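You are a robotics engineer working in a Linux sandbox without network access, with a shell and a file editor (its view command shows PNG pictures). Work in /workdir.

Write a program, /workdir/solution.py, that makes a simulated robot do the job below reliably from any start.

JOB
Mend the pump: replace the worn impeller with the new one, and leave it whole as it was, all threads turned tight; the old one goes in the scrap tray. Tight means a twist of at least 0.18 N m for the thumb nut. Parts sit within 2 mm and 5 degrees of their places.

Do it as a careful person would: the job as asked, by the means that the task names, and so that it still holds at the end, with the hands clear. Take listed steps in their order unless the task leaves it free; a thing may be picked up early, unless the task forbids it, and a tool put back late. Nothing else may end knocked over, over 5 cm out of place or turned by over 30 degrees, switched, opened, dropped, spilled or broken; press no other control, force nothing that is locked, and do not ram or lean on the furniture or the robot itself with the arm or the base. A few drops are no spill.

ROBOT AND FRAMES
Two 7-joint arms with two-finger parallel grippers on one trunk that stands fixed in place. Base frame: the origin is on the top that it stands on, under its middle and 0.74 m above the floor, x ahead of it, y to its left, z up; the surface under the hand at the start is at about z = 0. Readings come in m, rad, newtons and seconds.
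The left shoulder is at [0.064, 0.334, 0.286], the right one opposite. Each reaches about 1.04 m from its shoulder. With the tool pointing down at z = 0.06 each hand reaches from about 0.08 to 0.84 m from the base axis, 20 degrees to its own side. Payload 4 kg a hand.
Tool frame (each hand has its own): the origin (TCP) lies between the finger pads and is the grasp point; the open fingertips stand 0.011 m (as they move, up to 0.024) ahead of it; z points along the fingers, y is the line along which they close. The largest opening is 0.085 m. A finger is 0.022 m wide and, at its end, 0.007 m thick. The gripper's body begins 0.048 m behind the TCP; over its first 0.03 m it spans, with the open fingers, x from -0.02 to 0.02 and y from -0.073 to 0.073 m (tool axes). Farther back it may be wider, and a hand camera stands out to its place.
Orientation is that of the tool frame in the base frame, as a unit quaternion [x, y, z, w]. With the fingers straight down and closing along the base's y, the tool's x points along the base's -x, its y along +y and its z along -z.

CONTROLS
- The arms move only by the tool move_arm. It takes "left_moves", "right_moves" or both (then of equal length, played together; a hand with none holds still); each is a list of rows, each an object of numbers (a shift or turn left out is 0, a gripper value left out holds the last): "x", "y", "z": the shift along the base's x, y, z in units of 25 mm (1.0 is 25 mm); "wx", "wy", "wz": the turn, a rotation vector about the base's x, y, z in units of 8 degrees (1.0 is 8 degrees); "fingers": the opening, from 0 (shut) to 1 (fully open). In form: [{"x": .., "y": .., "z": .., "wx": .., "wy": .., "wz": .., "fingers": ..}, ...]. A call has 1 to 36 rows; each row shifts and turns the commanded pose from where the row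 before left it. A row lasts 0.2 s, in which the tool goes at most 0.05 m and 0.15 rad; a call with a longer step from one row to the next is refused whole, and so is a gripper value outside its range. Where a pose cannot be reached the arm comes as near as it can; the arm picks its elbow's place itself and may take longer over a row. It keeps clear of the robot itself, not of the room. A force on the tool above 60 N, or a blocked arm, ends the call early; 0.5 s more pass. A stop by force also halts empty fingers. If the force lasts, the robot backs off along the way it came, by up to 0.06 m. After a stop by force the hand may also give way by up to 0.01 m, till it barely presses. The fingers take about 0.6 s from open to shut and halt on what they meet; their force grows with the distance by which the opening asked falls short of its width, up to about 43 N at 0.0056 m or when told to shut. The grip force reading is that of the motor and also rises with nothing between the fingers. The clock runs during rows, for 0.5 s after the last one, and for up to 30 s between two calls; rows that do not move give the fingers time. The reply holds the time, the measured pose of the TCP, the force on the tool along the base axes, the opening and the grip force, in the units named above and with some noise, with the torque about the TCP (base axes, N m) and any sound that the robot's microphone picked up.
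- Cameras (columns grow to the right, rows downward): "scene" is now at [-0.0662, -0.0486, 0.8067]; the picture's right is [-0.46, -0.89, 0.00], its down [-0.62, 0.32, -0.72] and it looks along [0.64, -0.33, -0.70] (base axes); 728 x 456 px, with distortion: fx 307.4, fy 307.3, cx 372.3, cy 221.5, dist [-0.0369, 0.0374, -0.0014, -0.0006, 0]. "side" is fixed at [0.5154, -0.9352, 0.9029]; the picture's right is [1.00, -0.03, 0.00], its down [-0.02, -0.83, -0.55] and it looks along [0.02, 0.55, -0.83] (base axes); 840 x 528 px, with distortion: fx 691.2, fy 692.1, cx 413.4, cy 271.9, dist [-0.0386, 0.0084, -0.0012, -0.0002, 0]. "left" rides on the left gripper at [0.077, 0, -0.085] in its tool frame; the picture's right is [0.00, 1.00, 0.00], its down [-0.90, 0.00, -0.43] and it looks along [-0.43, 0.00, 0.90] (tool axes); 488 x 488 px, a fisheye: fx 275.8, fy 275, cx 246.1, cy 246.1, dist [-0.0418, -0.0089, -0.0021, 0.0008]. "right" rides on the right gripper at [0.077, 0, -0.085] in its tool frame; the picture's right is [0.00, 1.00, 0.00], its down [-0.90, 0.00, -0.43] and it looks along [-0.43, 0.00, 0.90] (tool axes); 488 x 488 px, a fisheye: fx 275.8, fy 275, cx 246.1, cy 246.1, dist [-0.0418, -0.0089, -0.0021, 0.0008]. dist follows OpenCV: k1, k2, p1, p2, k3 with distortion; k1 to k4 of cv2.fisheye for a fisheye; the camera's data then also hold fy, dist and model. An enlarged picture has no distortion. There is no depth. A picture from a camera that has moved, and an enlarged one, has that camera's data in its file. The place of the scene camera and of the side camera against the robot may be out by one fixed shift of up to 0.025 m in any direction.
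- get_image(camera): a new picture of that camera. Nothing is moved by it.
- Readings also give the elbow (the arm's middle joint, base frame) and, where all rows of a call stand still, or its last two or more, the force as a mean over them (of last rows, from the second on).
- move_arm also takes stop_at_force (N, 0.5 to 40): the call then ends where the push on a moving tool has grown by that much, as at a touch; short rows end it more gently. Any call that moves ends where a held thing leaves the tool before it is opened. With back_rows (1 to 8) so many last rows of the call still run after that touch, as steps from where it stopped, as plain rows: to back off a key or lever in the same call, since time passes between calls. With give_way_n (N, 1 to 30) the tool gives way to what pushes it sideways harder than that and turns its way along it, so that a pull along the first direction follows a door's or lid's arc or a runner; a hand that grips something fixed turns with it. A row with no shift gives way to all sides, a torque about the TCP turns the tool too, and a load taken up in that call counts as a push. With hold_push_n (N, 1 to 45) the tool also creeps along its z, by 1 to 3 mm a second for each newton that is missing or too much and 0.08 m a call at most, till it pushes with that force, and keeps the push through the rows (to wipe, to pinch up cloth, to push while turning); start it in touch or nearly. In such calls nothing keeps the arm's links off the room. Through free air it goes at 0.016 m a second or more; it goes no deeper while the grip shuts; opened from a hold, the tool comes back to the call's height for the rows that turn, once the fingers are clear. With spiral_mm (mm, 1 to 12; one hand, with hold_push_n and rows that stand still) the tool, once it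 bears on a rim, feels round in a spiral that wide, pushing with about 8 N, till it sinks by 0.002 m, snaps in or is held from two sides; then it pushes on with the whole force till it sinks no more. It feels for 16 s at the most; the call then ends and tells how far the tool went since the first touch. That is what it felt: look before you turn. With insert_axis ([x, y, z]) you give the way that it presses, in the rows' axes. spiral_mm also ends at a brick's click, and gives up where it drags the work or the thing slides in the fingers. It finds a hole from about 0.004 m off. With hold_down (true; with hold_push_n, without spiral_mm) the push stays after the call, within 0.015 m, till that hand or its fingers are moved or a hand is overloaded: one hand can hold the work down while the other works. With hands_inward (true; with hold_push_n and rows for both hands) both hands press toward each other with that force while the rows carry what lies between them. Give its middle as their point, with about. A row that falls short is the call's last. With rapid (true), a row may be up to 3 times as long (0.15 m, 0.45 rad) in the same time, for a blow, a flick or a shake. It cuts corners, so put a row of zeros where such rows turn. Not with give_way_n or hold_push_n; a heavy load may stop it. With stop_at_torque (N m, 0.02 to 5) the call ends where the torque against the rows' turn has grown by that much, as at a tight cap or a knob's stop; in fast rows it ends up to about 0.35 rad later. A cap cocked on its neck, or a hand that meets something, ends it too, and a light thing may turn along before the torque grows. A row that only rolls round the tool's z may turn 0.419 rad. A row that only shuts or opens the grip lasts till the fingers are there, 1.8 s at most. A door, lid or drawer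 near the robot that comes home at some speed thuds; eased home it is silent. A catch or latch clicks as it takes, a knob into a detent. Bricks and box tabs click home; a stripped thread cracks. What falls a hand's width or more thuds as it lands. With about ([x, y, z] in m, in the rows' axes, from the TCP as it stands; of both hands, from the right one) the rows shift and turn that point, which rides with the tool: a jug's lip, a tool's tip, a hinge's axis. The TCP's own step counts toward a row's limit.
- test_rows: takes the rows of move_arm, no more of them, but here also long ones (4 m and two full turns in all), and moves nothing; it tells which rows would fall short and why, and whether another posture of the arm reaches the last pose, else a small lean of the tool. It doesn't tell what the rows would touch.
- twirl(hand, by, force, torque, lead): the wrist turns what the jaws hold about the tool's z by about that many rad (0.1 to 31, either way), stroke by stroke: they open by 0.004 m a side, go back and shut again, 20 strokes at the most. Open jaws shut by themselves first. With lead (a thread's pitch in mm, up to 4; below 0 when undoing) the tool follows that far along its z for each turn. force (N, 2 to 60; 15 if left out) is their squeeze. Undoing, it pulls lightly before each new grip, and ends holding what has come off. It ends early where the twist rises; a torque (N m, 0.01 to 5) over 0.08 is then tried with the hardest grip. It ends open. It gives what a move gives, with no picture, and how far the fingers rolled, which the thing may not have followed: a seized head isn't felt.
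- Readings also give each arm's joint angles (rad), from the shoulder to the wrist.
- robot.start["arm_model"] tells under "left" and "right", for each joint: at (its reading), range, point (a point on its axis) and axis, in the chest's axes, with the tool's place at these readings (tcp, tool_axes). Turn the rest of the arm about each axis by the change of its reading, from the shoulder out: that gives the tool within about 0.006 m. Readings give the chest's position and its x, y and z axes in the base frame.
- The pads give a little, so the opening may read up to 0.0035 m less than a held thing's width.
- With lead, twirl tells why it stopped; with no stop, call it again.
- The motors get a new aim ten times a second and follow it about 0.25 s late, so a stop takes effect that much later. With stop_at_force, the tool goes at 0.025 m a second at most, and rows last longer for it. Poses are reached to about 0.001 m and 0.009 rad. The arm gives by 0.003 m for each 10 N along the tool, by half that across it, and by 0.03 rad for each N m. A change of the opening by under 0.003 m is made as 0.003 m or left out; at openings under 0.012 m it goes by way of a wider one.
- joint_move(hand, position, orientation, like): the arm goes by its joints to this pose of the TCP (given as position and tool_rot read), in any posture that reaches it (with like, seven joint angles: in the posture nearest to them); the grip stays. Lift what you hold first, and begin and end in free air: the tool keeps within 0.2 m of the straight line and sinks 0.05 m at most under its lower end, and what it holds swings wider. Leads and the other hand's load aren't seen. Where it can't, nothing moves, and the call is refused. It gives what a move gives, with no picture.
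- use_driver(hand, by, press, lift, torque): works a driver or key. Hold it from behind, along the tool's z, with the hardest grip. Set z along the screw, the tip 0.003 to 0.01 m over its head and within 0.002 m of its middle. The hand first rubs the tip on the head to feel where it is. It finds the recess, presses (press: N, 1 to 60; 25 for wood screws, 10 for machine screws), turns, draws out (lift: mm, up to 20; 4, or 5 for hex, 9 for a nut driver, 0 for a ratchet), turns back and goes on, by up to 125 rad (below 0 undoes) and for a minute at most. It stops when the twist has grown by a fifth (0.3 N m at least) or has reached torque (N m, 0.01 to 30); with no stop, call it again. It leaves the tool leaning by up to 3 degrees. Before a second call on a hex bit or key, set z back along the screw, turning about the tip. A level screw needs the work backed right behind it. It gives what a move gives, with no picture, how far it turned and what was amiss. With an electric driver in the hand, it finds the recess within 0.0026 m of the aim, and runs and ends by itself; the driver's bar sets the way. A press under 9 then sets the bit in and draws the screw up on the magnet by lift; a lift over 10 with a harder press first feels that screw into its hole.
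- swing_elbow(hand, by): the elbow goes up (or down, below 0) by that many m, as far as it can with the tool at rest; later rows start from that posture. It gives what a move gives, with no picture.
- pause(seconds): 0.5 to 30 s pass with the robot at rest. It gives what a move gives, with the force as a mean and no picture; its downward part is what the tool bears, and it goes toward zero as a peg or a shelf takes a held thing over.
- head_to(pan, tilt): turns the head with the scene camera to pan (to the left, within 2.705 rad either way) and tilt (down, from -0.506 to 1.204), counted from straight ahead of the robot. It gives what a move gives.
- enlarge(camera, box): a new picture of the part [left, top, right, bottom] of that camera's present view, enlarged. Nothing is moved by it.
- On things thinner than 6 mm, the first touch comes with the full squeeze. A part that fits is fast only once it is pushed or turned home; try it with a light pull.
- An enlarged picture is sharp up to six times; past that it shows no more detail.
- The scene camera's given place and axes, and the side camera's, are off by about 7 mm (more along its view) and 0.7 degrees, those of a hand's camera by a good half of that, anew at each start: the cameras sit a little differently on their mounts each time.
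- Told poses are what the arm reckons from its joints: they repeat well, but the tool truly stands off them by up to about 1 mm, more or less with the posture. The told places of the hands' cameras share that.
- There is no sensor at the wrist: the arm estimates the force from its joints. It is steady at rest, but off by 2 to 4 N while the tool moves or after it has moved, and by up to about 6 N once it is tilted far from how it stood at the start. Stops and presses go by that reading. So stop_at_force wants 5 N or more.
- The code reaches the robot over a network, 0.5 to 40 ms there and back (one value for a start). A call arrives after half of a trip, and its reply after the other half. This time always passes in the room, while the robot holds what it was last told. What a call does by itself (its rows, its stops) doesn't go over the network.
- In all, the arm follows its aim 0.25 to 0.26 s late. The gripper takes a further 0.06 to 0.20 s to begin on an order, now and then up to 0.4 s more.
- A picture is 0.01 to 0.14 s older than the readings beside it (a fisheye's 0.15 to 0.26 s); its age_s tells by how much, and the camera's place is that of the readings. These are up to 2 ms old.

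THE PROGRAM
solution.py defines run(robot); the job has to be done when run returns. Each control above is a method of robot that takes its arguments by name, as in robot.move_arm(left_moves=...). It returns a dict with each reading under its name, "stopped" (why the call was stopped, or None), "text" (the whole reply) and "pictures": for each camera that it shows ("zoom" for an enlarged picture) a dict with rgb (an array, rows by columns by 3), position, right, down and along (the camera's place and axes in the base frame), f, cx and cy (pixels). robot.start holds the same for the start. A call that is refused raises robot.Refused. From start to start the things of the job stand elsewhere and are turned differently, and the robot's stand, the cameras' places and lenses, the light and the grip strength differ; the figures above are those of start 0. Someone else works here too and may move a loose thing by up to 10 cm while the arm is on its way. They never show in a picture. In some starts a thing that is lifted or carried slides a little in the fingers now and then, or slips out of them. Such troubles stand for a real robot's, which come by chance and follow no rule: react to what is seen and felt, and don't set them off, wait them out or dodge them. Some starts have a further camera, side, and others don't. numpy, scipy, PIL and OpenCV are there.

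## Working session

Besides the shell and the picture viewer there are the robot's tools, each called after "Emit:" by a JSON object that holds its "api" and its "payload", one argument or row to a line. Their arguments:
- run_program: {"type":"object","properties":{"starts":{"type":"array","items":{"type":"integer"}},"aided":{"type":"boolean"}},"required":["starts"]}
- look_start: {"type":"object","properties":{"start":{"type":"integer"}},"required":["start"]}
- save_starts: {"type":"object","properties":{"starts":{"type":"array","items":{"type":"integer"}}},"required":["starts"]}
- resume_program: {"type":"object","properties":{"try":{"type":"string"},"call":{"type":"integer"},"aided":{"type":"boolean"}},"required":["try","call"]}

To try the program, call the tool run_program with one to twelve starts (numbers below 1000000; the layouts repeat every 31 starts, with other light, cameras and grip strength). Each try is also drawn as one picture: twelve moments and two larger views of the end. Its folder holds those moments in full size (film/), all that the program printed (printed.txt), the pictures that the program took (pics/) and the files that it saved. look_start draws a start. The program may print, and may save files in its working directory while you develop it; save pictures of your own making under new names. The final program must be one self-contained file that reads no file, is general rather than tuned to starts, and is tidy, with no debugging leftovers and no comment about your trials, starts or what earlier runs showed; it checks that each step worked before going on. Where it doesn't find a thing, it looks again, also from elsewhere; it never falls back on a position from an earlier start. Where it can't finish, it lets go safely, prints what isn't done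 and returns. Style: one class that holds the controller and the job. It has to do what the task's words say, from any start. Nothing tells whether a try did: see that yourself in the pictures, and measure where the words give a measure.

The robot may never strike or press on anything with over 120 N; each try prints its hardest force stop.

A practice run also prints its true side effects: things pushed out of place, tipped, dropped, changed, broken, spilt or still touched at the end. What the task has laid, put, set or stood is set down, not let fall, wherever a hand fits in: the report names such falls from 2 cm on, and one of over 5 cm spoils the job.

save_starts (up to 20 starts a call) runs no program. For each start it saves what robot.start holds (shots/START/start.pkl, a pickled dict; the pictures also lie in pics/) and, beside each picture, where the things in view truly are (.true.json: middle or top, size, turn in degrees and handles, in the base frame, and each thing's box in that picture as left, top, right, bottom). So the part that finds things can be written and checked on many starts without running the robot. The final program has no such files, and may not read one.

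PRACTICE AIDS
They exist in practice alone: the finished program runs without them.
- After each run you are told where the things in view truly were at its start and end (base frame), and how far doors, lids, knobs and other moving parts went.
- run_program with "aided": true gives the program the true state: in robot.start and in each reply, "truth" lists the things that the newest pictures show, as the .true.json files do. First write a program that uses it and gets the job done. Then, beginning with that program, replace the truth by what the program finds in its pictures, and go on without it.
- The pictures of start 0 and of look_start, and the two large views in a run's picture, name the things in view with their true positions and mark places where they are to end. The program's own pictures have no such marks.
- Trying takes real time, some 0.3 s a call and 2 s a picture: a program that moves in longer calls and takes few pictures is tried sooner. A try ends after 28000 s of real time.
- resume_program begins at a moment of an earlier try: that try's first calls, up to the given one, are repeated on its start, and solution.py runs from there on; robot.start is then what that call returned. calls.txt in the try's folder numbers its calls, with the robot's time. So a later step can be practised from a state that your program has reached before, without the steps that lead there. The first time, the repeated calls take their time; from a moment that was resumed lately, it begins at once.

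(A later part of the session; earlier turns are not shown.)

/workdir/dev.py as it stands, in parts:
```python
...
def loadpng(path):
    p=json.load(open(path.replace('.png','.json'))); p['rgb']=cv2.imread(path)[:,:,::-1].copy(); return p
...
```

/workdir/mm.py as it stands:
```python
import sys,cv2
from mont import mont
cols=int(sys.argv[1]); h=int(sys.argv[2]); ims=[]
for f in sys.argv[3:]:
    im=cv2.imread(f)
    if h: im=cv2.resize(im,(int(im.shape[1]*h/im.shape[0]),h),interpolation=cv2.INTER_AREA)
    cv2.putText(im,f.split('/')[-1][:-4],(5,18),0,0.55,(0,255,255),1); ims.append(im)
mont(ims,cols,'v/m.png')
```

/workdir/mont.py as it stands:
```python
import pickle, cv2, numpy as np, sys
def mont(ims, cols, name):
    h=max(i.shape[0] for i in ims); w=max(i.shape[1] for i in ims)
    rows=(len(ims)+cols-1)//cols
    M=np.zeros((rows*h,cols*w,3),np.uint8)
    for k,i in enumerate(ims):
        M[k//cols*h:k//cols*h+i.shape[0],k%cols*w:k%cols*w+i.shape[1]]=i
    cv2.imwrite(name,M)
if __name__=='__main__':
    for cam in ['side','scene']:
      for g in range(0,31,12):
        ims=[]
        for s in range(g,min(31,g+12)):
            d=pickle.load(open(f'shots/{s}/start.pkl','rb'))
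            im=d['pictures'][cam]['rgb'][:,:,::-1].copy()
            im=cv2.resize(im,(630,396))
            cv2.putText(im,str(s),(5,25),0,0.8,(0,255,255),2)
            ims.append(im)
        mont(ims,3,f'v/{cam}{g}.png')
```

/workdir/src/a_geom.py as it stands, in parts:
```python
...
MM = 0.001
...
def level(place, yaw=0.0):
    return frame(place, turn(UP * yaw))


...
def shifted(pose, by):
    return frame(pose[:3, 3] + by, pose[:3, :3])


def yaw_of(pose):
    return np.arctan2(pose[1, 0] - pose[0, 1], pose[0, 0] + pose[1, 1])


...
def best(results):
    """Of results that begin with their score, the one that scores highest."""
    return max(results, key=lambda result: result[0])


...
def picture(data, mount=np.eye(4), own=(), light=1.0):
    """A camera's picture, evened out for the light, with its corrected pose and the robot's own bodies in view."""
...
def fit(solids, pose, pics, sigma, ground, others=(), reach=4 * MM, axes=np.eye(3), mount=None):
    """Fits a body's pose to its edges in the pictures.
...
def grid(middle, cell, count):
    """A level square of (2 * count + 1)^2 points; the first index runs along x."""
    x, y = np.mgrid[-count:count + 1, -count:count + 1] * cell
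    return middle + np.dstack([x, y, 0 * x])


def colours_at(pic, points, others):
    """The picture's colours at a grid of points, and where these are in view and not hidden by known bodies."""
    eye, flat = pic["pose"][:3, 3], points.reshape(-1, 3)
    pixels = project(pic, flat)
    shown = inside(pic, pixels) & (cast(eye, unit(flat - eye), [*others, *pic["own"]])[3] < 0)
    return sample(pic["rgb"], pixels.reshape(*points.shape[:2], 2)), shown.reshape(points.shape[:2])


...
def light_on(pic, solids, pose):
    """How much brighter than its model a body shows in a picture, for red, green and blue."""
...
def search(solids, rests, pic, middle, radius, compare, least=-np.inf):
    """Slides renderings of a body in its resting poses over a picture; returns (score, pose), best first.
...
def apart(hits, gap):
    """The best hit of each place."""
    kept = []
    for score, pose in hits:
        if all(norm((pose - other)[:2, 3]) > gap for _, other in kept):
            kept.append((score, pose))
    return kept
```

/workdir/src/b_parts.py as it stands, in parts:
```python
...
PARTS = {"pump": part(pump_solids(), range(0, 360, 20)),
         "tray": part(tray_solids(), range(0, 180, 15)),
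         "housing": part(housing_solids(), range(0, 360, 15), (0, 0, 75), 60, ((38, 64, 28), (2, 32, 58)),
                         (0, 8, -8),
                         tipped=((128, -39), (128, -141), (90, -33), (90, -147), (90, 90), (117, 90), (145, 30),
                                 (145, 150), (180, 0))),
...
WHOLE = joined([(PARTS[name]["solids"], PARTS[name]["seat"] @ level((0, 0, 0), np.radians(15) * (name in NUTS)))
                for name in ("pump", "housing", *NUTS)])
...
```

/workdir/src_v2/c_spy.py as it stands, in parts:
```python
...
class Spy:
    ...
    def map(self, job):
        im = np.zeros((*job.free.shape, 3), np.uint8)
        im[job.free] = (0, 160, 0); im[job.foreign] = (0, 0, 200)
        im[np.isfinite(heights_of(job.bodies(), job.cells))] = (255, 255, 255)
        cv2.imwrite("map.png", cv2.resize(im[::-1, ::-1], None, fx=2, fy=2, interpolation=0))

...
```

```bash
cd /workdir && cat runs/031_start9/log.txt | cut -c1-220 | head -30; ls runs/031_start9/pics; grep -h "PUMP" runs/02[6-9]_*/log.txt runs/03*/log.txt | cut -c1-150 | sed -E 's/^ *[0-9.]+ #[0-9]+ //; s/\|.*//' | sort -k7 | head -80
```

```text
   5.9 #4 spot [1.14, 0.05, 0.01, -0.63] | [ 368.5 -507.1  401.9] yaw 0 F [0. 0. 0.] w 85.3 j7 -2.546 el [ 0.1  -0.34  0.7 ] 
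  17.6 #11 view | [ 523.8 -405.5  230.7] yaw 5 F [0.  0.1 0.2] w 85.3 j7 -2.683 el [ 0.25 -0.31  0.66] 
  22.1 #17 view | [ 574.4 -446.6  230.7] yaw 85 F [-1.2  0.1  0.9] w 85.3 j7 -1.674 el [ 0.27 -0.46  0.63] 
  27.4 #23 view | [ 482.5 -509.6  230.9] yaw 165 F [-0.1  0.6  0. ] w 85.3 j7 -0.667 el [ 0.2  -0.64  0.54] 
  33.1 #29 view | [ 463.5 -444.3  231. ] yaw -120 F [ 0.  -1.  -1.8] w 85.3 j7 0.344 el [ 0.23 -0.65  0.5 ] 
  33.1 #29 PUMP [518.29, -454.23, -0.0] -44.57 0.38 [-1.98, 2.21, -0.62] [-0.16, 0.59, -0.34] | [ 463.5 -444.3  231. ] yaw -120 F [ 0.  -1.  -1.8] w 85.3 j7 0.344 el [ 0.23 -0.65  0.5 ] 
Traceback (most recent call last):
  File "solution.py", line 1638, in work
    self.survey()  # dev
    ~~~~~~~~~~~^^
  File "solution.py", line 1151, in survey
    raise RuntimeError("the pump does not look as it should from near by")
RuntimeError: the pump does not look as it should from near by

000_left.json
000_left.png
000_right.json
000_right.png
000_scene.json
000_scene.png
000_side.json
000_side.png
002_right.json
002_right.png
005_left.json
005_left.png
012_zoom.json
012_zoom.png
014_right.json
014_right.png
018_zoom.json
018_zoom.png
021_right.json
021_right.png
025_zoom.json
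025_zoom.png
028_right.json
028_right.png
032_zoom.json
032_zoom.png
035_right.json
035_right.png
PUMP [522.82, -453.14, 0.0] -45.03 0.66 [-0.12, 0.53, 4.95] [-0.06, 0.29, 0.31] 
PUMP [522.18, -452.51, -0.01] -44.71 0.78 [-0.13, 2.7, -6.46] [-0.04, 0.23, -0.36] 
PUMP [522.78, -453.02, 0.0] -45.07 0.78 [-0.18, 0.76, 4.98] [-0.02, 0.3, 0.3] 
PUMP [522.5, -452.82, -0.0] -44.94 0.67 [-0.48, 6.39, 1.68] [-0.12, 0.32, -0.04] 
PUMP [523.23, -524.23, -0.0] -45.11 0.78 [-0.72, 1.41, 0.45] [0.01, -0.59, 0.38] 
PUMP [522.06, -453.42, -0.0] -45.07 0.79 [-0.79, 3.73, 0.99] [0.43, 0.59, -0.1] 
PUMP [593.9, -452.43, 0.01] -45.02 0.8 [-0.81, 0.71, 10.36] [0.42, -0.17, -0.16] 
PUMP [594.15, -452.2, 0.01] -45.01 0.66 [-0.86, 0.65, 10.35] [0.46, -0.2, -0.15] 
PUMP [558.56, -417.72, -0.0] -45.06 0.69 [-0.98, 2.76, -2.69] [0.12, 0.12, 0.3] 
PUMP [557.44, -489.04, 0.01] -45.21 0.66 [-1.08, 0.61, 17.23] [-0.26, -0.05, 0.27] 
PUMP [557.4, -488.96, 0.01] -45.11 0.8 [-1.17, 0.25, 16.97] [-0.36, 0.02, 0.16] 
PUMP [558.64, -417.66, -0.0] -44.89 0.8 [-1.3, 2.8, -2.56] [0.14, 0.22, 0.14] 
PUMP [557.9, -417.64, 0.0] -44.99 0.81 [-1.56, 0.25, 0.2] [-0.21, -0.21, 0.23] 
PUMP [593.61, -453.82, 0.0] -44.92 0.8 [-1.65, 1.26, 6.34] [0.05, 0.32, -0.12] 
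PUMP [518.29, -454.23, -0.0] -44.57 0.38 [-1.98, 2.21, -0.62] [-0.16, 0.59, -0.34] 
PUMP [558.16, -417.98, 0.0] -44.99 0.69 [-2.05, 0.95, 2.32] [-0.4, -0.17, -0.17] 
PUMP [487.07, -487.95, 0.0] -44.97 0.79 [-2.07, 0.92, 6.63] [-0.14, -0.07, 0.27] 
PUMP [558.17, -418.02, 0.0] -45.03 0.79 [-2.16, 0.94, 2.1] [-0.43, -0.19, -0.13] 
PUMP [558.76, -487.86, -0.0] -44.82 0.68 [-2.2, -1.75, -5.17] [0.18, -0.24, -0.02] 
PUMP [558.82, -487.92, -0.0] -44.9 0.76 [-2.29, -1.84, -5.25] [0.19, -0.25, 0.02] 
PUMP [522.39, -452.59, -0.0] -45.01 0.81 [-3.47, 3.48, -5.55] [-0.13, 0.09, -0.1] 
PUMP [523.49, -451.49, 0.0] -44.94 0.8 [0.09, -0.95, 2.56] [0.08, 0.12, 0.13] 
PUMP [522.11, -453.34, 0.0] -45.1 0.81 [0.12, 0.08, 4.05] [0.5, 0.04, -0.07] 
PUMP [592.58, -453.55, -0.0] -45.06 0.8 [0.27, -0.63, -5.22] [-0.14, -0.29, -0.04] 
PUMP [522.5, -453.71, 0.0] -44.93 0.79 [0.34, -3.41, 0.71] [0.23, -0.01, -0.03] 
PUMP [558.75, -488.39, 0.0] -45.09 0.79 [0.52, 0.55, 3.64] [0.26, -0.18, 0.54] 
PUMP [522.03, -452.47, -0.0] -44.76 0.69 [0.57, 2.7, -6.8] [-0.1, 0.07, -0.27] 
PUMP [523.45, -454.11, -0.0] -44.88 0.77 [0.62, -2.12, -1.44] [-0.18, 0.27, 0.22] 
PUMP [523.61, -454.16, -0.0] -44.79 0.78 [0.77, -2.32, -1.73] [-0.21, 0.29, 0.13] 
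PUMP [523.49, -454.11, -0.0] -44.95 0.67 [0.79, -2.22, -1.47] [-0.18, 0.21, 0.28] 
PUMP [594.2, -452.72, 0.0] -44.8 0.78 [0.85, -0.66, 7.12] [-0.07, 0.19, -0.13] 
PUMP [594.22, -452.74, 0.0] -44.86 0.77 [0.88, -0.63, 7.06] [-0.08, 0.18, -0.08] 
PUMP [522.98, -452.43, 0.0] -45.02 0.81 [0.94, -1.7, -1.31] [-0.26, -0.25, 0.78] 
PUMP [522.43, -453.07, 0.0] -44.95 0.78 [1.1, 0.45, 5.25] [0.11, -0.31, -0.18] 
PUMP [523.01, -452.54, -0.0] -45.12 0.71 [1.12, -1.53, -1.36] [-0.24, -0.3, 0.91] 
PUMP [522.96, -452.51, -0.0] -45.05 0.81 [1.13, -1.58, -1.04] [-0.23, -0.27, 0.82] 
PUMP [522.32, -453.22, 0.0] -44.95 0.78 [1.13, 0.45, 5.05] [0.1, -0.31, -0.18] 
PUMP [557.76, -418.47, -0.0] -44.86 0.76 [1.28, 2.78, -4.43] [0.4, 0.29, -0.37] 
PUMP [522.23, -453.15, 0.0] -45.02 0.67 [1.3, 0.63, 5.21] [0.15, -0.34, -0.13] 
PUMP [558.2, -417.44, -0.0] -44.95 0.8 [1.51, 1.83, -6.14] [0.26, -0.07, 0.23] 
PUMP [523.29, 522.37, 0.0] 44.84 0.74 [1.57, -2.58, 4.75] [-0.18, -0.45, 0.19] 
PUMP [523.35, 522.33, 0.0] 44.83 0.74 [1.58, -2.59, 4.79] [-0.17, -0.43, 0.23] 
PUMP [558.3, -417.57, -0.0] -44.9 0.73 [1.66, 1.85, -5.95] [0.28, -0.1, 0.21] 
PUMP [557.97, -417.63, 0.0] -45.09 0.78 [1.72, 1.09, 7.49] [0.45, -0.34, -0.53] 
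PUMP [523.41, 522.35, 0.0] 44.83 0.83 [1.76, -2.58, 4.86] [-0.14, -0.48, 0.26] 
PUMP [559.09, -418.9, -0.0] -44.87 0.81 [1.84, -0.44, -1.62] [0.19, 0.23, 0.06] 
PUMP [559.15, -418.88, -0.0] -45.01 0.7 [1.93, -0.43, -1.34] [0.19, 0.19, 0.15] 
PUMP [558.33, -417.5, -0.0] -45.01 0.77 [2.44, -2.14, -3.67] [-0.07, -0.27, -0.33] 
PUMP [558.22, -417.58, -0.0] -45.07 0.68 [2.46, -2.27, -3.79] [-0.09, -0.28, -0.25] 
PUMP [522.75, -453.49, -0.01] -44.9 0.79 [2.77, -1.07, -9.19] [0.18, -0.26, -0.09] 
PUMP [522.74, -453.7, -0.0] -44.85 0.79 [2.8, -0.91, -9.11] [0.19, -0.25, -0.13] 
PUMP [593.16, -454.13, 0.0] -45.43 0.78 [4.64, 0.12, 3.01] [0.19, -0.29, 0.25] 
```

```bash
cd /workdir && nproc && cat > t17.py <<'EOF'
from dev import *
from multiprocessing import Pool
def load(run):
    fs=sorted(glob.glob(f'runs/{run}/pics/*_zoom.png'))[:4]
    first=[f for f in sorted(glob.glob(f'runs/{run}/pics/00[1-9]_*.png'))]
    found=[]
    for f in first:
        pic=picture(loadpng(f),np.eye(4),[])
        tool=pic['told'][:3,3]
        hits=search(WHOLE,PARTS['pump']['upright'],pic,tool+[0.077,0,0],0.3,by_colour)
        for score,pose in apart(hits,0.1)[:2]:
            colours,shown=colours_at(pic,grid(pose[:3,3],0.005,26),[(WHOLE,pose)])
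            ground=np.median(colours[shown],0)
            share,pose=fit(WHOLE,pose,[pic],[0.02,0.02,1e-5,1e-5,1e-5,0.2],ground,reach=15*MM)
            found.append((score+share,pose,pic,ground))
    m,pose,pic,ground=best(found)
    light=light_on(pic,WHOLE,pose)
    return dict(run=run,merits=[f[0] for f in found],pose=pose,ground=ground/light,near=[picture(loadpng(f),np.eye(4),[],light) for f in fs])
if __name__=='__main__':
    runs=[r.split('/')[-1] for r in sorted(glob.glob('runs/02[7-9]_*')+glob.glob('runs/03[01]_*')) if len(glob.glob(r+'/pics/00[1-9]_right.png'))]
    with Pool(4) as p: S=p.map(load,runs)
    for s in S:
        for q in s['near']: q['rgb']=q['rgb'].astype(np.float16)
        print(s['run'],np.round(s['merits'],2),(s['pose'][:3,3]/MM).round(1),np.degrees(yaw_of(s['pose'])).round(1))
    pickle.dump(S,open('/tmp/surveys.pkl','wb'))
EOF
OMP_NUM_THREADS=1 timeout 560 python3 t17.py
```

```text
2
027_start0 [ 1.27  0.05 -0.27 -0.2 ] [ 522.6 -452.8   -0. ] -44.2
027_start1 [1.46 0.26 0.06 0.22] [ 524.  -458.1   -0. ] -44.9
027_start11 [ 1.13  0.37  0.14 -0.34] [ 516.9 -454.8   -0. ] -44.6
027_start12 [ 1.05 -0.27  0.88 -0.05] [ 558.5 -424.    -0. ] -44.6
027_start14 [ 1.21  0.15 -0.84 -0.83] [ 520.6 -456.8    0. ] -45.0
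027_start2 [0.02 0.01 1.04 0.12] [524.3 523.5   0. ] 45.2
027_start3 [ 1.28  0.21  0.09 -0.08] [ 521.3 -453.3   -0. ] -45.2
027_start4 [ 1.15  0.16 -0.54 -0.27] [ 556.5 -488.8    0. ] -46.1
027_start5 [ 1.19  0.37  0.01 -0.47] [ 557.2 -419.4   -0. ] -44.5
027_start6 [ 0.91  0.19 -0.23 -0.76] [ 553.7 -415.2   -0. ] -45.4
027_start8 [1.28 0.09 0.   0.45] [ 558.6 -419.5   -0. ] -45.4
027_start9 [ 1.15  0.04 -0.03 -0.63] [ 513.4 -455.7   -0. ] -45.0
028_start15 [ 1.15  0.04 -0.23 -0.7 ] [ 594.1 -455.     0. ] -45.3
028_start16 [ 1.41  0.02  0.15 -0.02] [ 524.6 -455.6   -0. ] -44.8
028_start17 [ 1.16 -0.1   0.64 -0.09] [ 559.2 -418.4    0. ] -45.8
028_start18 [ 1.13  0.29 -0.14 -0.19] [ 560.1 -488.7    0. ] -44.6
028_start19 [ 0.81  0.02  0.75 -0.73] [ 555.  -424.3   -0. ] -45.2
028_start20 [ 0.86 -0.06 -0.25 -0.81] [ 555. -415.   -0.] -44.8
028_start21 [ 1.07 -0.2  -0.44 -0.41] [ 525.5 -453.9    0. ] -44.9
028_start22 [ 0.96 -0.48 -0.46 -0.6 ] [ 525.2 -455.2    0. ] -45.4
028_start23 [ 1.38 -0.04 -0.17 -0.52] [ 520.8 -458.4   -0. ] -45.4
028_start24 [ 1.15  0.22 -0.6  -0.44] [ 589.5 -452.4   -0. ] -44.8
028_start25 [1.33 0.2  0.38 0.01] [ 526.5 -454.3    0. ] -45.0
028_start26 [ 1.15  0.23  0.01 -0.29] [ 595.2 -458.1    0. ] -45.3
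029_start2 [0.02 0.01 1.04 0.12] [524.3 523.4   0. ] 45.2
029_start27 [ 1.27 -0.   -0.25 -0.65] [ 593.2 -455.3    0. ] -45.2
029_start28 [ 1.2  -0.14  0.06 -0.34] [ 483.4 -485.3    0. ] -44.9
029_start29 [ 1.04  0.09 -0.38 -0.71] [ 521.  -520.9   -0. ] -44.7
029_start30 [ 1.16  0.11 -0.19 -0.5 ] [ 517.2 -450.4   -0. ] -44.6
029_start7 [1.34 0.23 0.68 0.02] [ 555.4 -418.4   -0. ] -44.7
030_start0 [ 1.27  0.06 -0.27 -0.2 ] [ 522.6 -452.8   -0. ] -44.2
030_start1 [1.46 0.26 0.06 0.21] [ 524.  -458.1   -0. ] -44.8
030_start11 [ 1.13  0.37  0.15 -0.34] [ 516.9 -454.8   -0. ] -44.6
030_start3 [ 1.28  0.21  0.09 -0.09] [ 521.3 -453.3   -0. ] -45.2
030_start4 [ 1.15  0.16 -0.54 -0.27] [ 556.4 -488.8    0. ] -46.1
030_start5 [ 1.19  0.37  0.   -0.44] [ 557.2 -419.4   -0. ] -44.5
030_start6 [ 0.91  0.19 -0.24 -0.76] [ 553.7 -415.2   -0. ] -45.4
030_start8 [1.28 0.09 0.01 0.46] [ 558.5 -419.5   -0. ] -45.4
031_start0 [ 1.27  0.06 -0.27 -0.2 ] [ 522.6 -452.8   -0. ] -44.2
031_start1 [1.46 0.26 0.06 0.21] [ 524.  -458.1   -0. ] -44.8
031_start10 [ 1.09  0.16 -0.72 -0.47] [ 560.5 -485.9   -0. ] -44.8
031_start12 [ 1.05 -0.27  0.88 -0.06] [ 558.5 -424.    -0. ] -44.6
031_start13 [ 1.23  0.04 -0.3  -0.11] [ 598.5 -452.4    0. ] -45.6
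031_start14 [ 1.21  0.15 -0.82 -0.83] [ 520.6 -456.8    0. ] -45.0
031_start15 [ 1.15  0.04 -0.23 -0.7 ] [ 594.1 -455.     0. ] -45.3
031_start16 [ 1.4   0.02  0.15 -0.01] [ 524.7 -455.6   -0. ] -44.8
031_start3 [ 1.29  0.22  0.09 -0.08] [ 521.3 -453.3   -0. ] -45.2
031_start9 [ 1.15  0.04 -0.03 -0.63] [ 513.4 -455.7   -0. ] -45.0
```

```bash
cd /workdir && cat > t18.py <<'EOF'
from dev import *
from multiprocessing import Pool
S=pickle.load(open('/tmp/surveys.pkl','rb'))
def rounds(s,pose,n=3,reaches=(10,10,5)):
    near=[dict(q,rgb=q['rgb'].astype(np.float32),pose=q['told'].copy()) for q in s['near']]
    mount=np.eye(4); out=[]
    for reach in reaches:
        share,pose=fit(WHOLE,pose,near,[0.02,0.02,1e-4,1e-5,1e-5,0.1],s['ground'],reach=reach*MM,mount=mount)
        out.append((share,pose[:2,3]/MM,mount[:3,3]/MM))
    return out
def one(a):
    i,seed=a; s=S[i]; rng=np.random.default_rng(seed)
    pose=shifted(s['pose'],np.r_[rng.normal(0,5*MM,2),0])@level((0,0,0),rng.normal(0,0.01)) if seed else s['pose']
    t=time.time()
    a=rounds(s,pose,reaches=(10,10,10)); b=rounds(s,pose,reaches=(20,10,5))
    return s['run'],seed,[round(x[0],2) for x in a],[round(x[0],2) for x in b],a[-1][1].round(1),b[-1][1].round(1),a[0][2].round(1),b[-1][2].round(1),round(time.time()-t,1)
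if __name__=='__main__':
    idx=[i for i,s in enumerate(S) if s['run'] in ('031_start9','027_start9','027_start11','031_start12','028_start19','028_start20','029_start30','027_start6','031_start10','027_start4')]
    with Pool(2) as p:
        for r in p.imap(one,[(i,k) for i in idx for k in (0,1,2,3)]): print(*r,flush=True)
EOF
OMP_NUM_THREADS=1 timeout 560 python3 t18.py
```

```text
027_start11 0 [np.float64(0.79), np.float64(0.79), np.float64(0.79)] [np.float64(0.78), np.float64(0.79), np.float64(0.79)] [ 522.  -452.4] [ 522.  -452.4] [ 0.5  2.7 -6.9] [ 0.5  2.7 -6.9] 5.6
027_start11 1 [np.float64(0.79), np.float64(0.79), np.float64(0.79)] [np.float64(0.78), np.float64(0.79), np.float64(0.78)] [ 522.  -452.4] [ 522.  -452.4] [ 0.5  2.7 -6.9] [ 0.5  2.7 -6.9] 5.1
027_start11 2 [np.float64(0.79), np.float64(0.79), np.float64(0.79)] [np.float64(0.78), np.float64(0.79), np.float64(0.78)] [ 522.  -452.4] [ 522.  -452.4] [ 0.5  2.7 -6.9] [ 0.5  2.7 -6.9] 5.0
027_start11 3 [np.float64(0.34), np.float64(0.78), np.float64(0.79)] [np.float64(0.78), np.float64(0.79), np.float64(0.78)] [ 522.  -452.4] [ 522.  -452.4] [-0.   0.3  1.8] [ 0.5  2.7 -6.9] 5.2
027_start4 0 [np.float64(0.8), np.float64(0.8), np.float64(0.8)] [np.float64(0.8), np.float64(0.8), np.float64(0.8)] [ 557.5 -489. ] [ 557.5 -489. ] [-1.1  0.6 17.2] [-1.1  0.6 17.2] 5.5
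027_start4 1 [np.float64(0.8), np.float64(0.8), np.float64(0.8)] [np.float64(0.8), np.float64(0.8), np.float64(0.8)] [ 557.5 -489. ] [ 557.5 -489. ] [-1.1  0.6 17.2] [-1.1  0.6 17.2] 5.7
027_start4 2 [np.float64(0.8), np.float64(0.8), np.float64(0.8)] [np.float64(0.8), np.float64(0.8), np.float64(0.8)] [ 557.5 -489. ] [ 557.5 -489. ] [-1.1  0.6 17.2] [-1.1  0.6 17.2] 5.4
027_start4 3 [np.float64(0.8), np.float64(0.8), np.float64(0.8)] [np.float64(0.8), np.float64(0.8), np.float64(0.8)] [ 557.5 -489. ] [ 557.5 -489. ] [-1.1  0.6 17.2] [-1.1  0.6 17.2] 5.6
027_start6 0 [np.float64(0.8), np.float64(0.8), np.float64(0.8)] [np.float64(0.8), np.float64(0.8), np.float64(0.8)] [ 558.2 -418. ] [ 558.2 -418. ] [-2.1  1.   2.2] [-2.1  0.9  2.2] 5.6
027_start6 1 [np.float64(0.8), np.float64(0.8), np.float64(0.8)] [np.float64(0.8), np.float64(0.8), np.float64(0.8)] [ 558.2 -418. ] [ 558.2 -418. ] [-2.1  1.   2.2] [-2.1  0.9  2.2] 5.2
027_start6 2 [np.float64(0.8), np.float64(0.8), np.float64(0.8)] [np.float64(0.8), np.float64(0.8), np.float64(0.8)] [ 558.2 -418. ] [ 558.2 -418. ] [-2.1  1.   2.2] [-2.1  0.9  2.2] 5.4
027_start6 3 [np.float64(0.8), np.float64(0.8), np.float64(0.8)] [np.float64(0.8), np.float64(0.8), np.float64(0.8)] [ 558.2 -418. ] [ 558.2 -418. ] [-2.1  1.   2.2] [-2.1  0.9  2.2] 4.9
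027_start9 0 [np.float64(0.58), np.float64(0.8), np.float64(0.8)] [np.float64(0.79), np.float64(0.8), np.float64(0.8)] [ 522.5 -452.8] [ 522.5 -452.8] [-0.5  6.2  1.4] [-0.5  6.4  1.6] 5.3
027_start9 1 [np.float64(0.8), np.float64(0.8), np.float64(0.8)] [np.float64(0.79), np.float64(0.8), np.float64(0.8)] [ 522.5 -452.8] [ 522.5 -452.8] [-0.5  6.4  1.6] [-0.5  6.4  1.6] 4.8
027_start9 2 [np.float64(0.8), np.float64(0.8), np.float64(0.8)] [np.float64(0.79), np.float64(0.8), np.float64(0.8)] [ 522.5 -452.8] [ 522.5 -452.8] [-0.5  6.4  1.6] [-0.5  6.4  1.6] 5.1
027_start9 3 [np.float64(0.37), np.float64(0.37), np.float64(0.37)] [np.float64(0.79), np.float64(0.8), np.float64(0.8)] [ 522.3 -464.9] [ 522.5 -452.8] [-1.5 -3.7 -3.7] [-0.5  6.4  1.6] 5.0
028_start19 0 [np.float64(0.76), np.float64(0.76), np.float64(0.76)] [np.float64(0.76), np.float64(0.76), np.float64(0.76)] [ 557.8 -418.5] [ 557.8 -418.5] [ 1.3  2.8 -4.4] [ 1.3  2.8 -4.4] 5.2
028_start19 1 [np.float64(0.76), np.float64(0.76), np.float64(0.76)] [np.float64(0.76), np.float64(0.76), np.float64(0.76)] [ 557.8 -418.5] [ 557.8 -418.5] [ 1.3  2.8 -4.4] [ 1.3  2.8 -4.4] 5.1
028_start19 2 [np.float64(0.76), np.float64(0.76), np.float64(0.76)] [np.float64(0.76), np.float64(0.76), np.float64(0.76)] [ 557.8 -418.5] [ 557.8 -418.5] [ 1.3  2.8 -4.4] [ 1.3  2.8 -4.4] 5.2
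028_start19 3 [np.float64(0.23), np.float64(0.24), np.float64(0.38)] [np.float64(0.76), np.float64(0.76), np.float64(0.76)] [ 562.7 -430.9] [ 557.8 -418.5] [-3.6  1.4 -4.7] [ 1.3  2.8 -4.4] 4.9
028_start20 0 [np.float64(0.82), np.float64(0.81), np.float64(0.81)] [np.float64(0.82), np.float64(0.81), np.float64(0.81)] [ 557.9 -417.6] [ 557.9 -417.6] [-1.6  0.2  0.2] [-1.5  0.2  0.2] 5.1
028_start20 1 [np.float64(0.81), np.float64(0.81), np.float64(0.81)] [np.float64(0.82), np.float64(0.81), np.float64(0.81)] [ 557.9 -417.6] [ 557.9 -417.6] [-1.6  0.2  0.2] [-1.5  0.2  0.2] 5.1
028_start20 2 [np.float64(0.81), np.float64(0.81), np.float64(0.81)] [np.float64(0.82), np.float64(0.81), np.float64(0.81)] [ 557.9 -417.6] [ 557.9 -417.6] [-1.6  0.2  0.2] [-1.5  0.2  0.2] 4.8
028_start20 3 [np.float64(0.82), np.float64(0.81), np.float64(0.81)] [np.float64(0.82), np.float64(0.81), np.float64(0.81)] [ 557.9 -417.6] [ 557.9 -417.6] [-1.6  0.2  0.2] [-1.5  0.2  0.2] 4.9
029_start30 0 [np.float64(0.81), np.float64(0.81), np.float64(0.81)] [np.float64(0.81), np.float64(0.81), np.float64(0.81)] [ 522.4 -452.6] [ 522.4 -452.6] [-3.5  3.5 -5.6] [-3.5  3.5 -5.6] 5.3
029_start30 1 [np.float64(0.81), np.float64(0.81), np.float64(0.81)] [np.float64(0.81), np.float64(0.81), np.float64(0.81)] [ 522.4 -452.6] [ 522.4 -452.6] [-3.5  3.5 -5.5] [-3.5  3.5 -5.6] 5.1
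029_start30 2 [np.float64(0.81), np.float64(0.81), np.float64(0.81)] [np.float64(0.81), np.float64(0.81), np.float64(0.81)] [ 522.4 -452.6] [ 522.4 -452.6] [-3.5  3.5 -5.5] [-3.5  3.5 -5.6] 5.3
029_start30 3 [np.float64(0.81), np.float64(0.81), np.float64(0.81)] [np.float64(0.81), np.float64(0.81), np.float64(0.81)] [ 522.4 -452.6] [ 522.4 -452.6] [-3.5  3.5 -5.6] [-3.5  3.5 -5.6] 5.2
031_start10 0 [np.float64(0.76), np.float64(0.76), np.float64(0.76)] [np.float64(0.76), np.float64(0.76), np.float64(0.76)] [ 558.8 -487.9] [ 558.8 -487.9] [-2.3 -1.8 -5.3] [-2.3 -1.8 -5.3] 5.5
031_start10 1 [np.float64(0.76), np.float64(0.76), np.float64(0.76)] [np.float64(0.76), np.float64(0.76), np.float64(0.76)] [ 558.8 -487.9] [ 558.8 -487.9] [-2.3 -1.8 -5.3] [-2.3 -1.8 -5.3] 5.4
031_start10 2 [np.float64(0.76), np.float64(0.76), np.float64(0.76)] [np.float64(0.76), np.float64(0.76), np.float64(0.76)] [ 558.8 -487.9] [ 558.8 -487.9] [-2.3 -1.8 -5.2] [-2.3 -1.8 -5.3] 5.1
031_start10 3 [np.float64(0.23), np.float64(0.31), np.float64(0.47)] [np.float64(0.77), np.float64(0.76), np.float64(0.76)] [ 563.1 -491.2] [ 558.8 -487.9] [-1.   8.8 -2.9] [-2.3 -1.8 -5.3] 5.1
031_start12 0 [np.float64(0.81), np.float64(0.81), np.float64(0.81)] [np.float64(0.81), np.float64(0.81), np.float64(0.81)] [ 559.1 -418.9] [ 559.1 -418.9] [ 1.8 -0.4 -1.6] [ 1.8 -0.4 -1.6] 5.2
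031_start12 1 [np.float64(0.81), np.float64(0.81), np.float64(0.81)] [np.float64(0.81), np.float64(0.81), np.float64(0.81)] [ 559.1 -418.9] [ 559.1 -418.9] [ 1.8 -0.4 -1.6] [ 1.8 -0.4 -1.6] 5.1
031_start12 2 [np.float64(0.81), np.float64(0.81), np.float64(0.81)] [np.float64(0.81), np.float64(0.81), np.float64(0.81)] [ 559.1 -418.9] [ 559.1 -418.9] [ 1.8 -0.4 -1.6] [ 1.8 -0.4 -1.6] 5.0
031_start12 3 [np.float64(0.29), np.float64(0.34), np.float64(0.34)] [np.float64(0.81), np.float64(0.81), np.float64(0.81)] [ 570.6 -428.2] [ 559.1 -418.9] [-0.6 -2.4 -1.3] [ 1.8 -0.4 -1.6] 5.3
031_start9 0 [np.float64(0.4), np.float64(0.79), np.float64(0.79)] [np.float64(0.79), np.float64(0.79), np.float64(0.79)] [ 522.4 -452.9] [ 522.4 -452.9] [-1.5  3.1 -0. ] [-0.2  6.4  1.8] 4.9
031_start9 1 [np.float64(0.79), np.float64(0.79), np.float64(0.79)] [np.float64(0.79), np.float64(0.79), np.float64(0.79)] [ 522.4 -452.9] [ 522.4 -452.9] [-0.2  6.4  1.8] [-0.2  6.4  1.8] 5.4
031_start9 2 [np.float64(0.75), np.float64(0.79), np.float64(0.79)] [np.float64(0.79), np.float64(0.79), np.float64(0.79)] [ 522.4 -452.9] [ 522.4 -452.9] [-0.2  6.4  1.7] [-0.2  6.4  1.8] 5.4
031_start9 3 [np.float64(0.36), np.float64(0.37), np.float64(0.37)] [np.float64(0.79), np.float64(0.79), np.float64(0.79)] [ 522.1 -464.5] [ 522.4 -452.9] [-1.2 -3.5 -3.2] [-0.2  6.4  1.8] 5.3
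```

```bash
cd /workdir && grep -n "DROP\|SLIP\|MISSED\|STEP" runs/031_start12/log.txt | cut -c1-110 | head -30; grep "sight new" runs/031_start12/log.txt | sed -E 's/^ *[0-9.]+ //; s/ F \[.*//' | cut -c1-260 | head -12
```

```text
9:=== STEP 0 call 30
22:=== STEP 1 call 133
29: 326.2 #223 DROP second nut | [ 583.9 -464.3  181.8] yaw -135 F [ 1.  -0.8  0.4] w 25.2 j7 0.506 el [ 0.29 
31: 330.1 #223 SLIP second nut [[-144.   -87.6  157.9] tilt 0.3 yaw -29.9] | [ 395.2 -379.2  181.2] yaw -165 F
34:=== STEP 2 call 230
43: 357.9 #251 DROP housing | [ 558.4 -419.   201.3] yaw 45 F [-0.2 -0.9  0.5] w 28.1 j7 -1.827 el [ 0.3  -0.2
45: 360.8 #251 SLIP housing [[-110.2   44.4  141.1] tilt 0.4 yaw -14.7] | [ 512.3 -309.3  201.4] yaw 30 F [ 0.
50:=== STEP 3 call 262
59: 400.3 #280 DROP worn impeller | [ 559.6 -417.9  181.1] yaw 45 F [-0.5 -0.5  0.8] w 13.9 j7 -1.813 el [ 0.3
61: 403.3 #280 SLIP worn impeller [[108.6  -2.  140.3] tilt 0.2 yaw -0.1] | [ 635.2 -496.3  180.1] yaw 45 F [0
75:=== STEP 4 call 321
79: 476.6 #335 DROP new impeller | [ 532.9 -564.2  180.5] yaw 45 F [ 1.  -0.3  0.9] w 13.9 j7 -1.859 el [ 0.28
81: 478.8 #335 SLIP new impeller [[ 52.  -75.3 141.2] tilt 0.3 yaw 68.3] | [ 542.4 -509.2  180.7] yaw 45 F [-0
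88: 503.7 #355 MISSED new impeller | [ 528.3 -569.    23.2] yaw 115 F [ 0.9 -0.9  0.8] w 52.1 j7 -0.787 el [ 0
94: 526.8 #373 MISSED new impeller | [ 533.8 -566.5   23.3] yaw 134 F [ 0.9 -1.2  0.5] w 52.3 j7 -0.349 el [ 0
99: 546.6 #390 MISSED new impeller | [ 530.5 -568.9   23.1] yaw 119 F [ 2.2 -0.4  0.2] w 52.3 j7 -0.675 el [ 0
104: 565.7 #407 MISSED new impeller | [ 530.5 -569.4   23.4] yaw 117 F [ 1.4 -0.5  0.6] w 52.3 j7 -0.771 el [ 
111: 589.8 #426 MISSED new impeller | [ 534.1 -567.5   23.3] yaw 132 F [ 1.4 -0.9 -0.5] w 52.3 j7 -0.339 el [ 
116: 609.8 #443 MISSED new impeller | [ 533.4 -565.9   23.2] yaw 133 F [1.4 0.  1.2] w 52.3 j7 -0.517 el [ 0.3
121: 629.7 #460 MISSED new impeller | [ 530.7 -570.2   23.1] yaw 120 F [ 1.4 -0.6  0.7] w 52.3 j7 -0.67 el [ 0
127: 651.7 #478 MISSED new impeller | [ 534.4 -566.6   23.4] yaw 137 F [ 1.6 -0.2  0.7] w 52.3 j7 -0.251 el [ 
132: 675.0 #495 MISSED new impeller | [ 531.4 -569.6   23.4] yaw 122 F [ 0.4 -1.   0.1] w 52.3 j7 -0.611 el [ 
138: 699.8 #513 MISSED new impeller | [ 534.8 -567.4   23.2] yaw 133 F [ 1.4 -0.8  0.1] w 52.3 j7 -0.358 el [ 
143: 721.2 #530 MISSED new impeller | [ 532.5 -568.    23.4] yaw 124 F [ 1.9 -1.6 -1. ] w 52.3 j7 -0.585 el [ 
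149: 743.1 #548 MISSED new impeller | [ 532.  -569.5   23.2] yaw 122 F [ 1.6 -1.4  0.3] w 52.3 j7 -0.698 el [ 
#327 sight new impeller [[  84.9 -121.    -0.8] tilt 0.3 yaw 68.3] 0.99 [0.99] | [ 535.  -563.2   84.6] yaw 45
#339 sight new impeller [[  70.4 -123.1    4.7] tilt 169.6 yaw -0.8] 0.95 [0.0, 0.49, 0.34, 0.69, 0.63, 0.56, 0.59, 0.29, 0.21, 0.95] | [ 542.  -509.1  210.3] yaw 45
#345 sight new impeller [[  70.5 -122.4    3.2] tilt 178.1 yaw -112.7] 0.87 [0.87] | [ 524.1 -557.2  131.9] yaw 45
#363 sight new impeller [[  70.3 -122.2    2.7] tilt 179.4 yaw -158.3] 0.85 [0.85] | [ 522.5 -556.2  130.7] yaw 45
#381 sight new impeller [[  70.3 -122.2    2.2] tilt 179.6 yaw -149.2] 0.85 [0.85] | [ 522.7 -555.2  129.6] yaw 45
#398 sight new impeller [[  70.6 -122.     2.2] tilt 179.9 yaw -12.9] 0.85 [0.85] | [ 522.6 -555.   129.6] yaw 45
#416 sight new impeller [[  70.3 -122.2    2.2] tilt 179.8 yaw -38.5] 0.85 [0.85] | [ 523.  -555.6  128.9] yaw 45
#434 sight new impeller [[  70.3 -122.3    2.3] tilt 179.8 yaw 142.7] 0.87 [0.87] | [ 522.7 -555.   129.2] yaw 45
#451 sight new impeller [[  70.3 -122.4    2.2] tilt 179.7 yaw 97.0] 0.86 [0.86] | [ 522.9 -556.   129.3] yaw 45
#468 sight new impeller [[  70.5 -122.4    2.2] tilt 179.9 yaw 168.9] 0.88 [0.88] | [ 522.6 -554.9  130. ] yaw 45
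#486 sight new impeller [[  70.2 -122.5    2.2] tilt 180.0 yaw 57.9] 0.86 [0.86] | [ 523.3 -555.5  129.6] yaw 45
#503 sight new impeller [[  70.5 -122.     2.1] tilt 179.7 yaw 147.3] 0.83 [0.83] | [ 523.1 -554.9  128.5] yaw 45
```

```bash
cd /workdir && python3 mm.py 3 400 runs/031_start12/f0339.jpg runs/031_start12/f0345.jpg runs/031_start12/f0363.jpg; ls runs/031_start12/ | head -80 | tr '\n' ' '
```

```text
calls.txt f0039.jpg f0124.jpg f0132.jpg f0140.jpg f0227.jpg f0229.jpg f0237.jpg f0255.jpg f0261.jpg f0268.jpg f0284.jpg f0290.jpg f0296.jpg f0312.jpg f0314.jpg f0320.jpg f0327.jpg f0339.jpg f0345.jpg f0363.jpg f0381.jpg f0398.jpg f0416.jpg f0434.jpg f0451.jpg f0468.jpg f0486.jpg f0503.jpg f0521.jpg f0538.jpg film film.png log.txt map.png notes.pkl pics printed.txt solution.py state0.pkl state1.pkl state2.pkl state3.pkl state4.pkl trace.txt 
```

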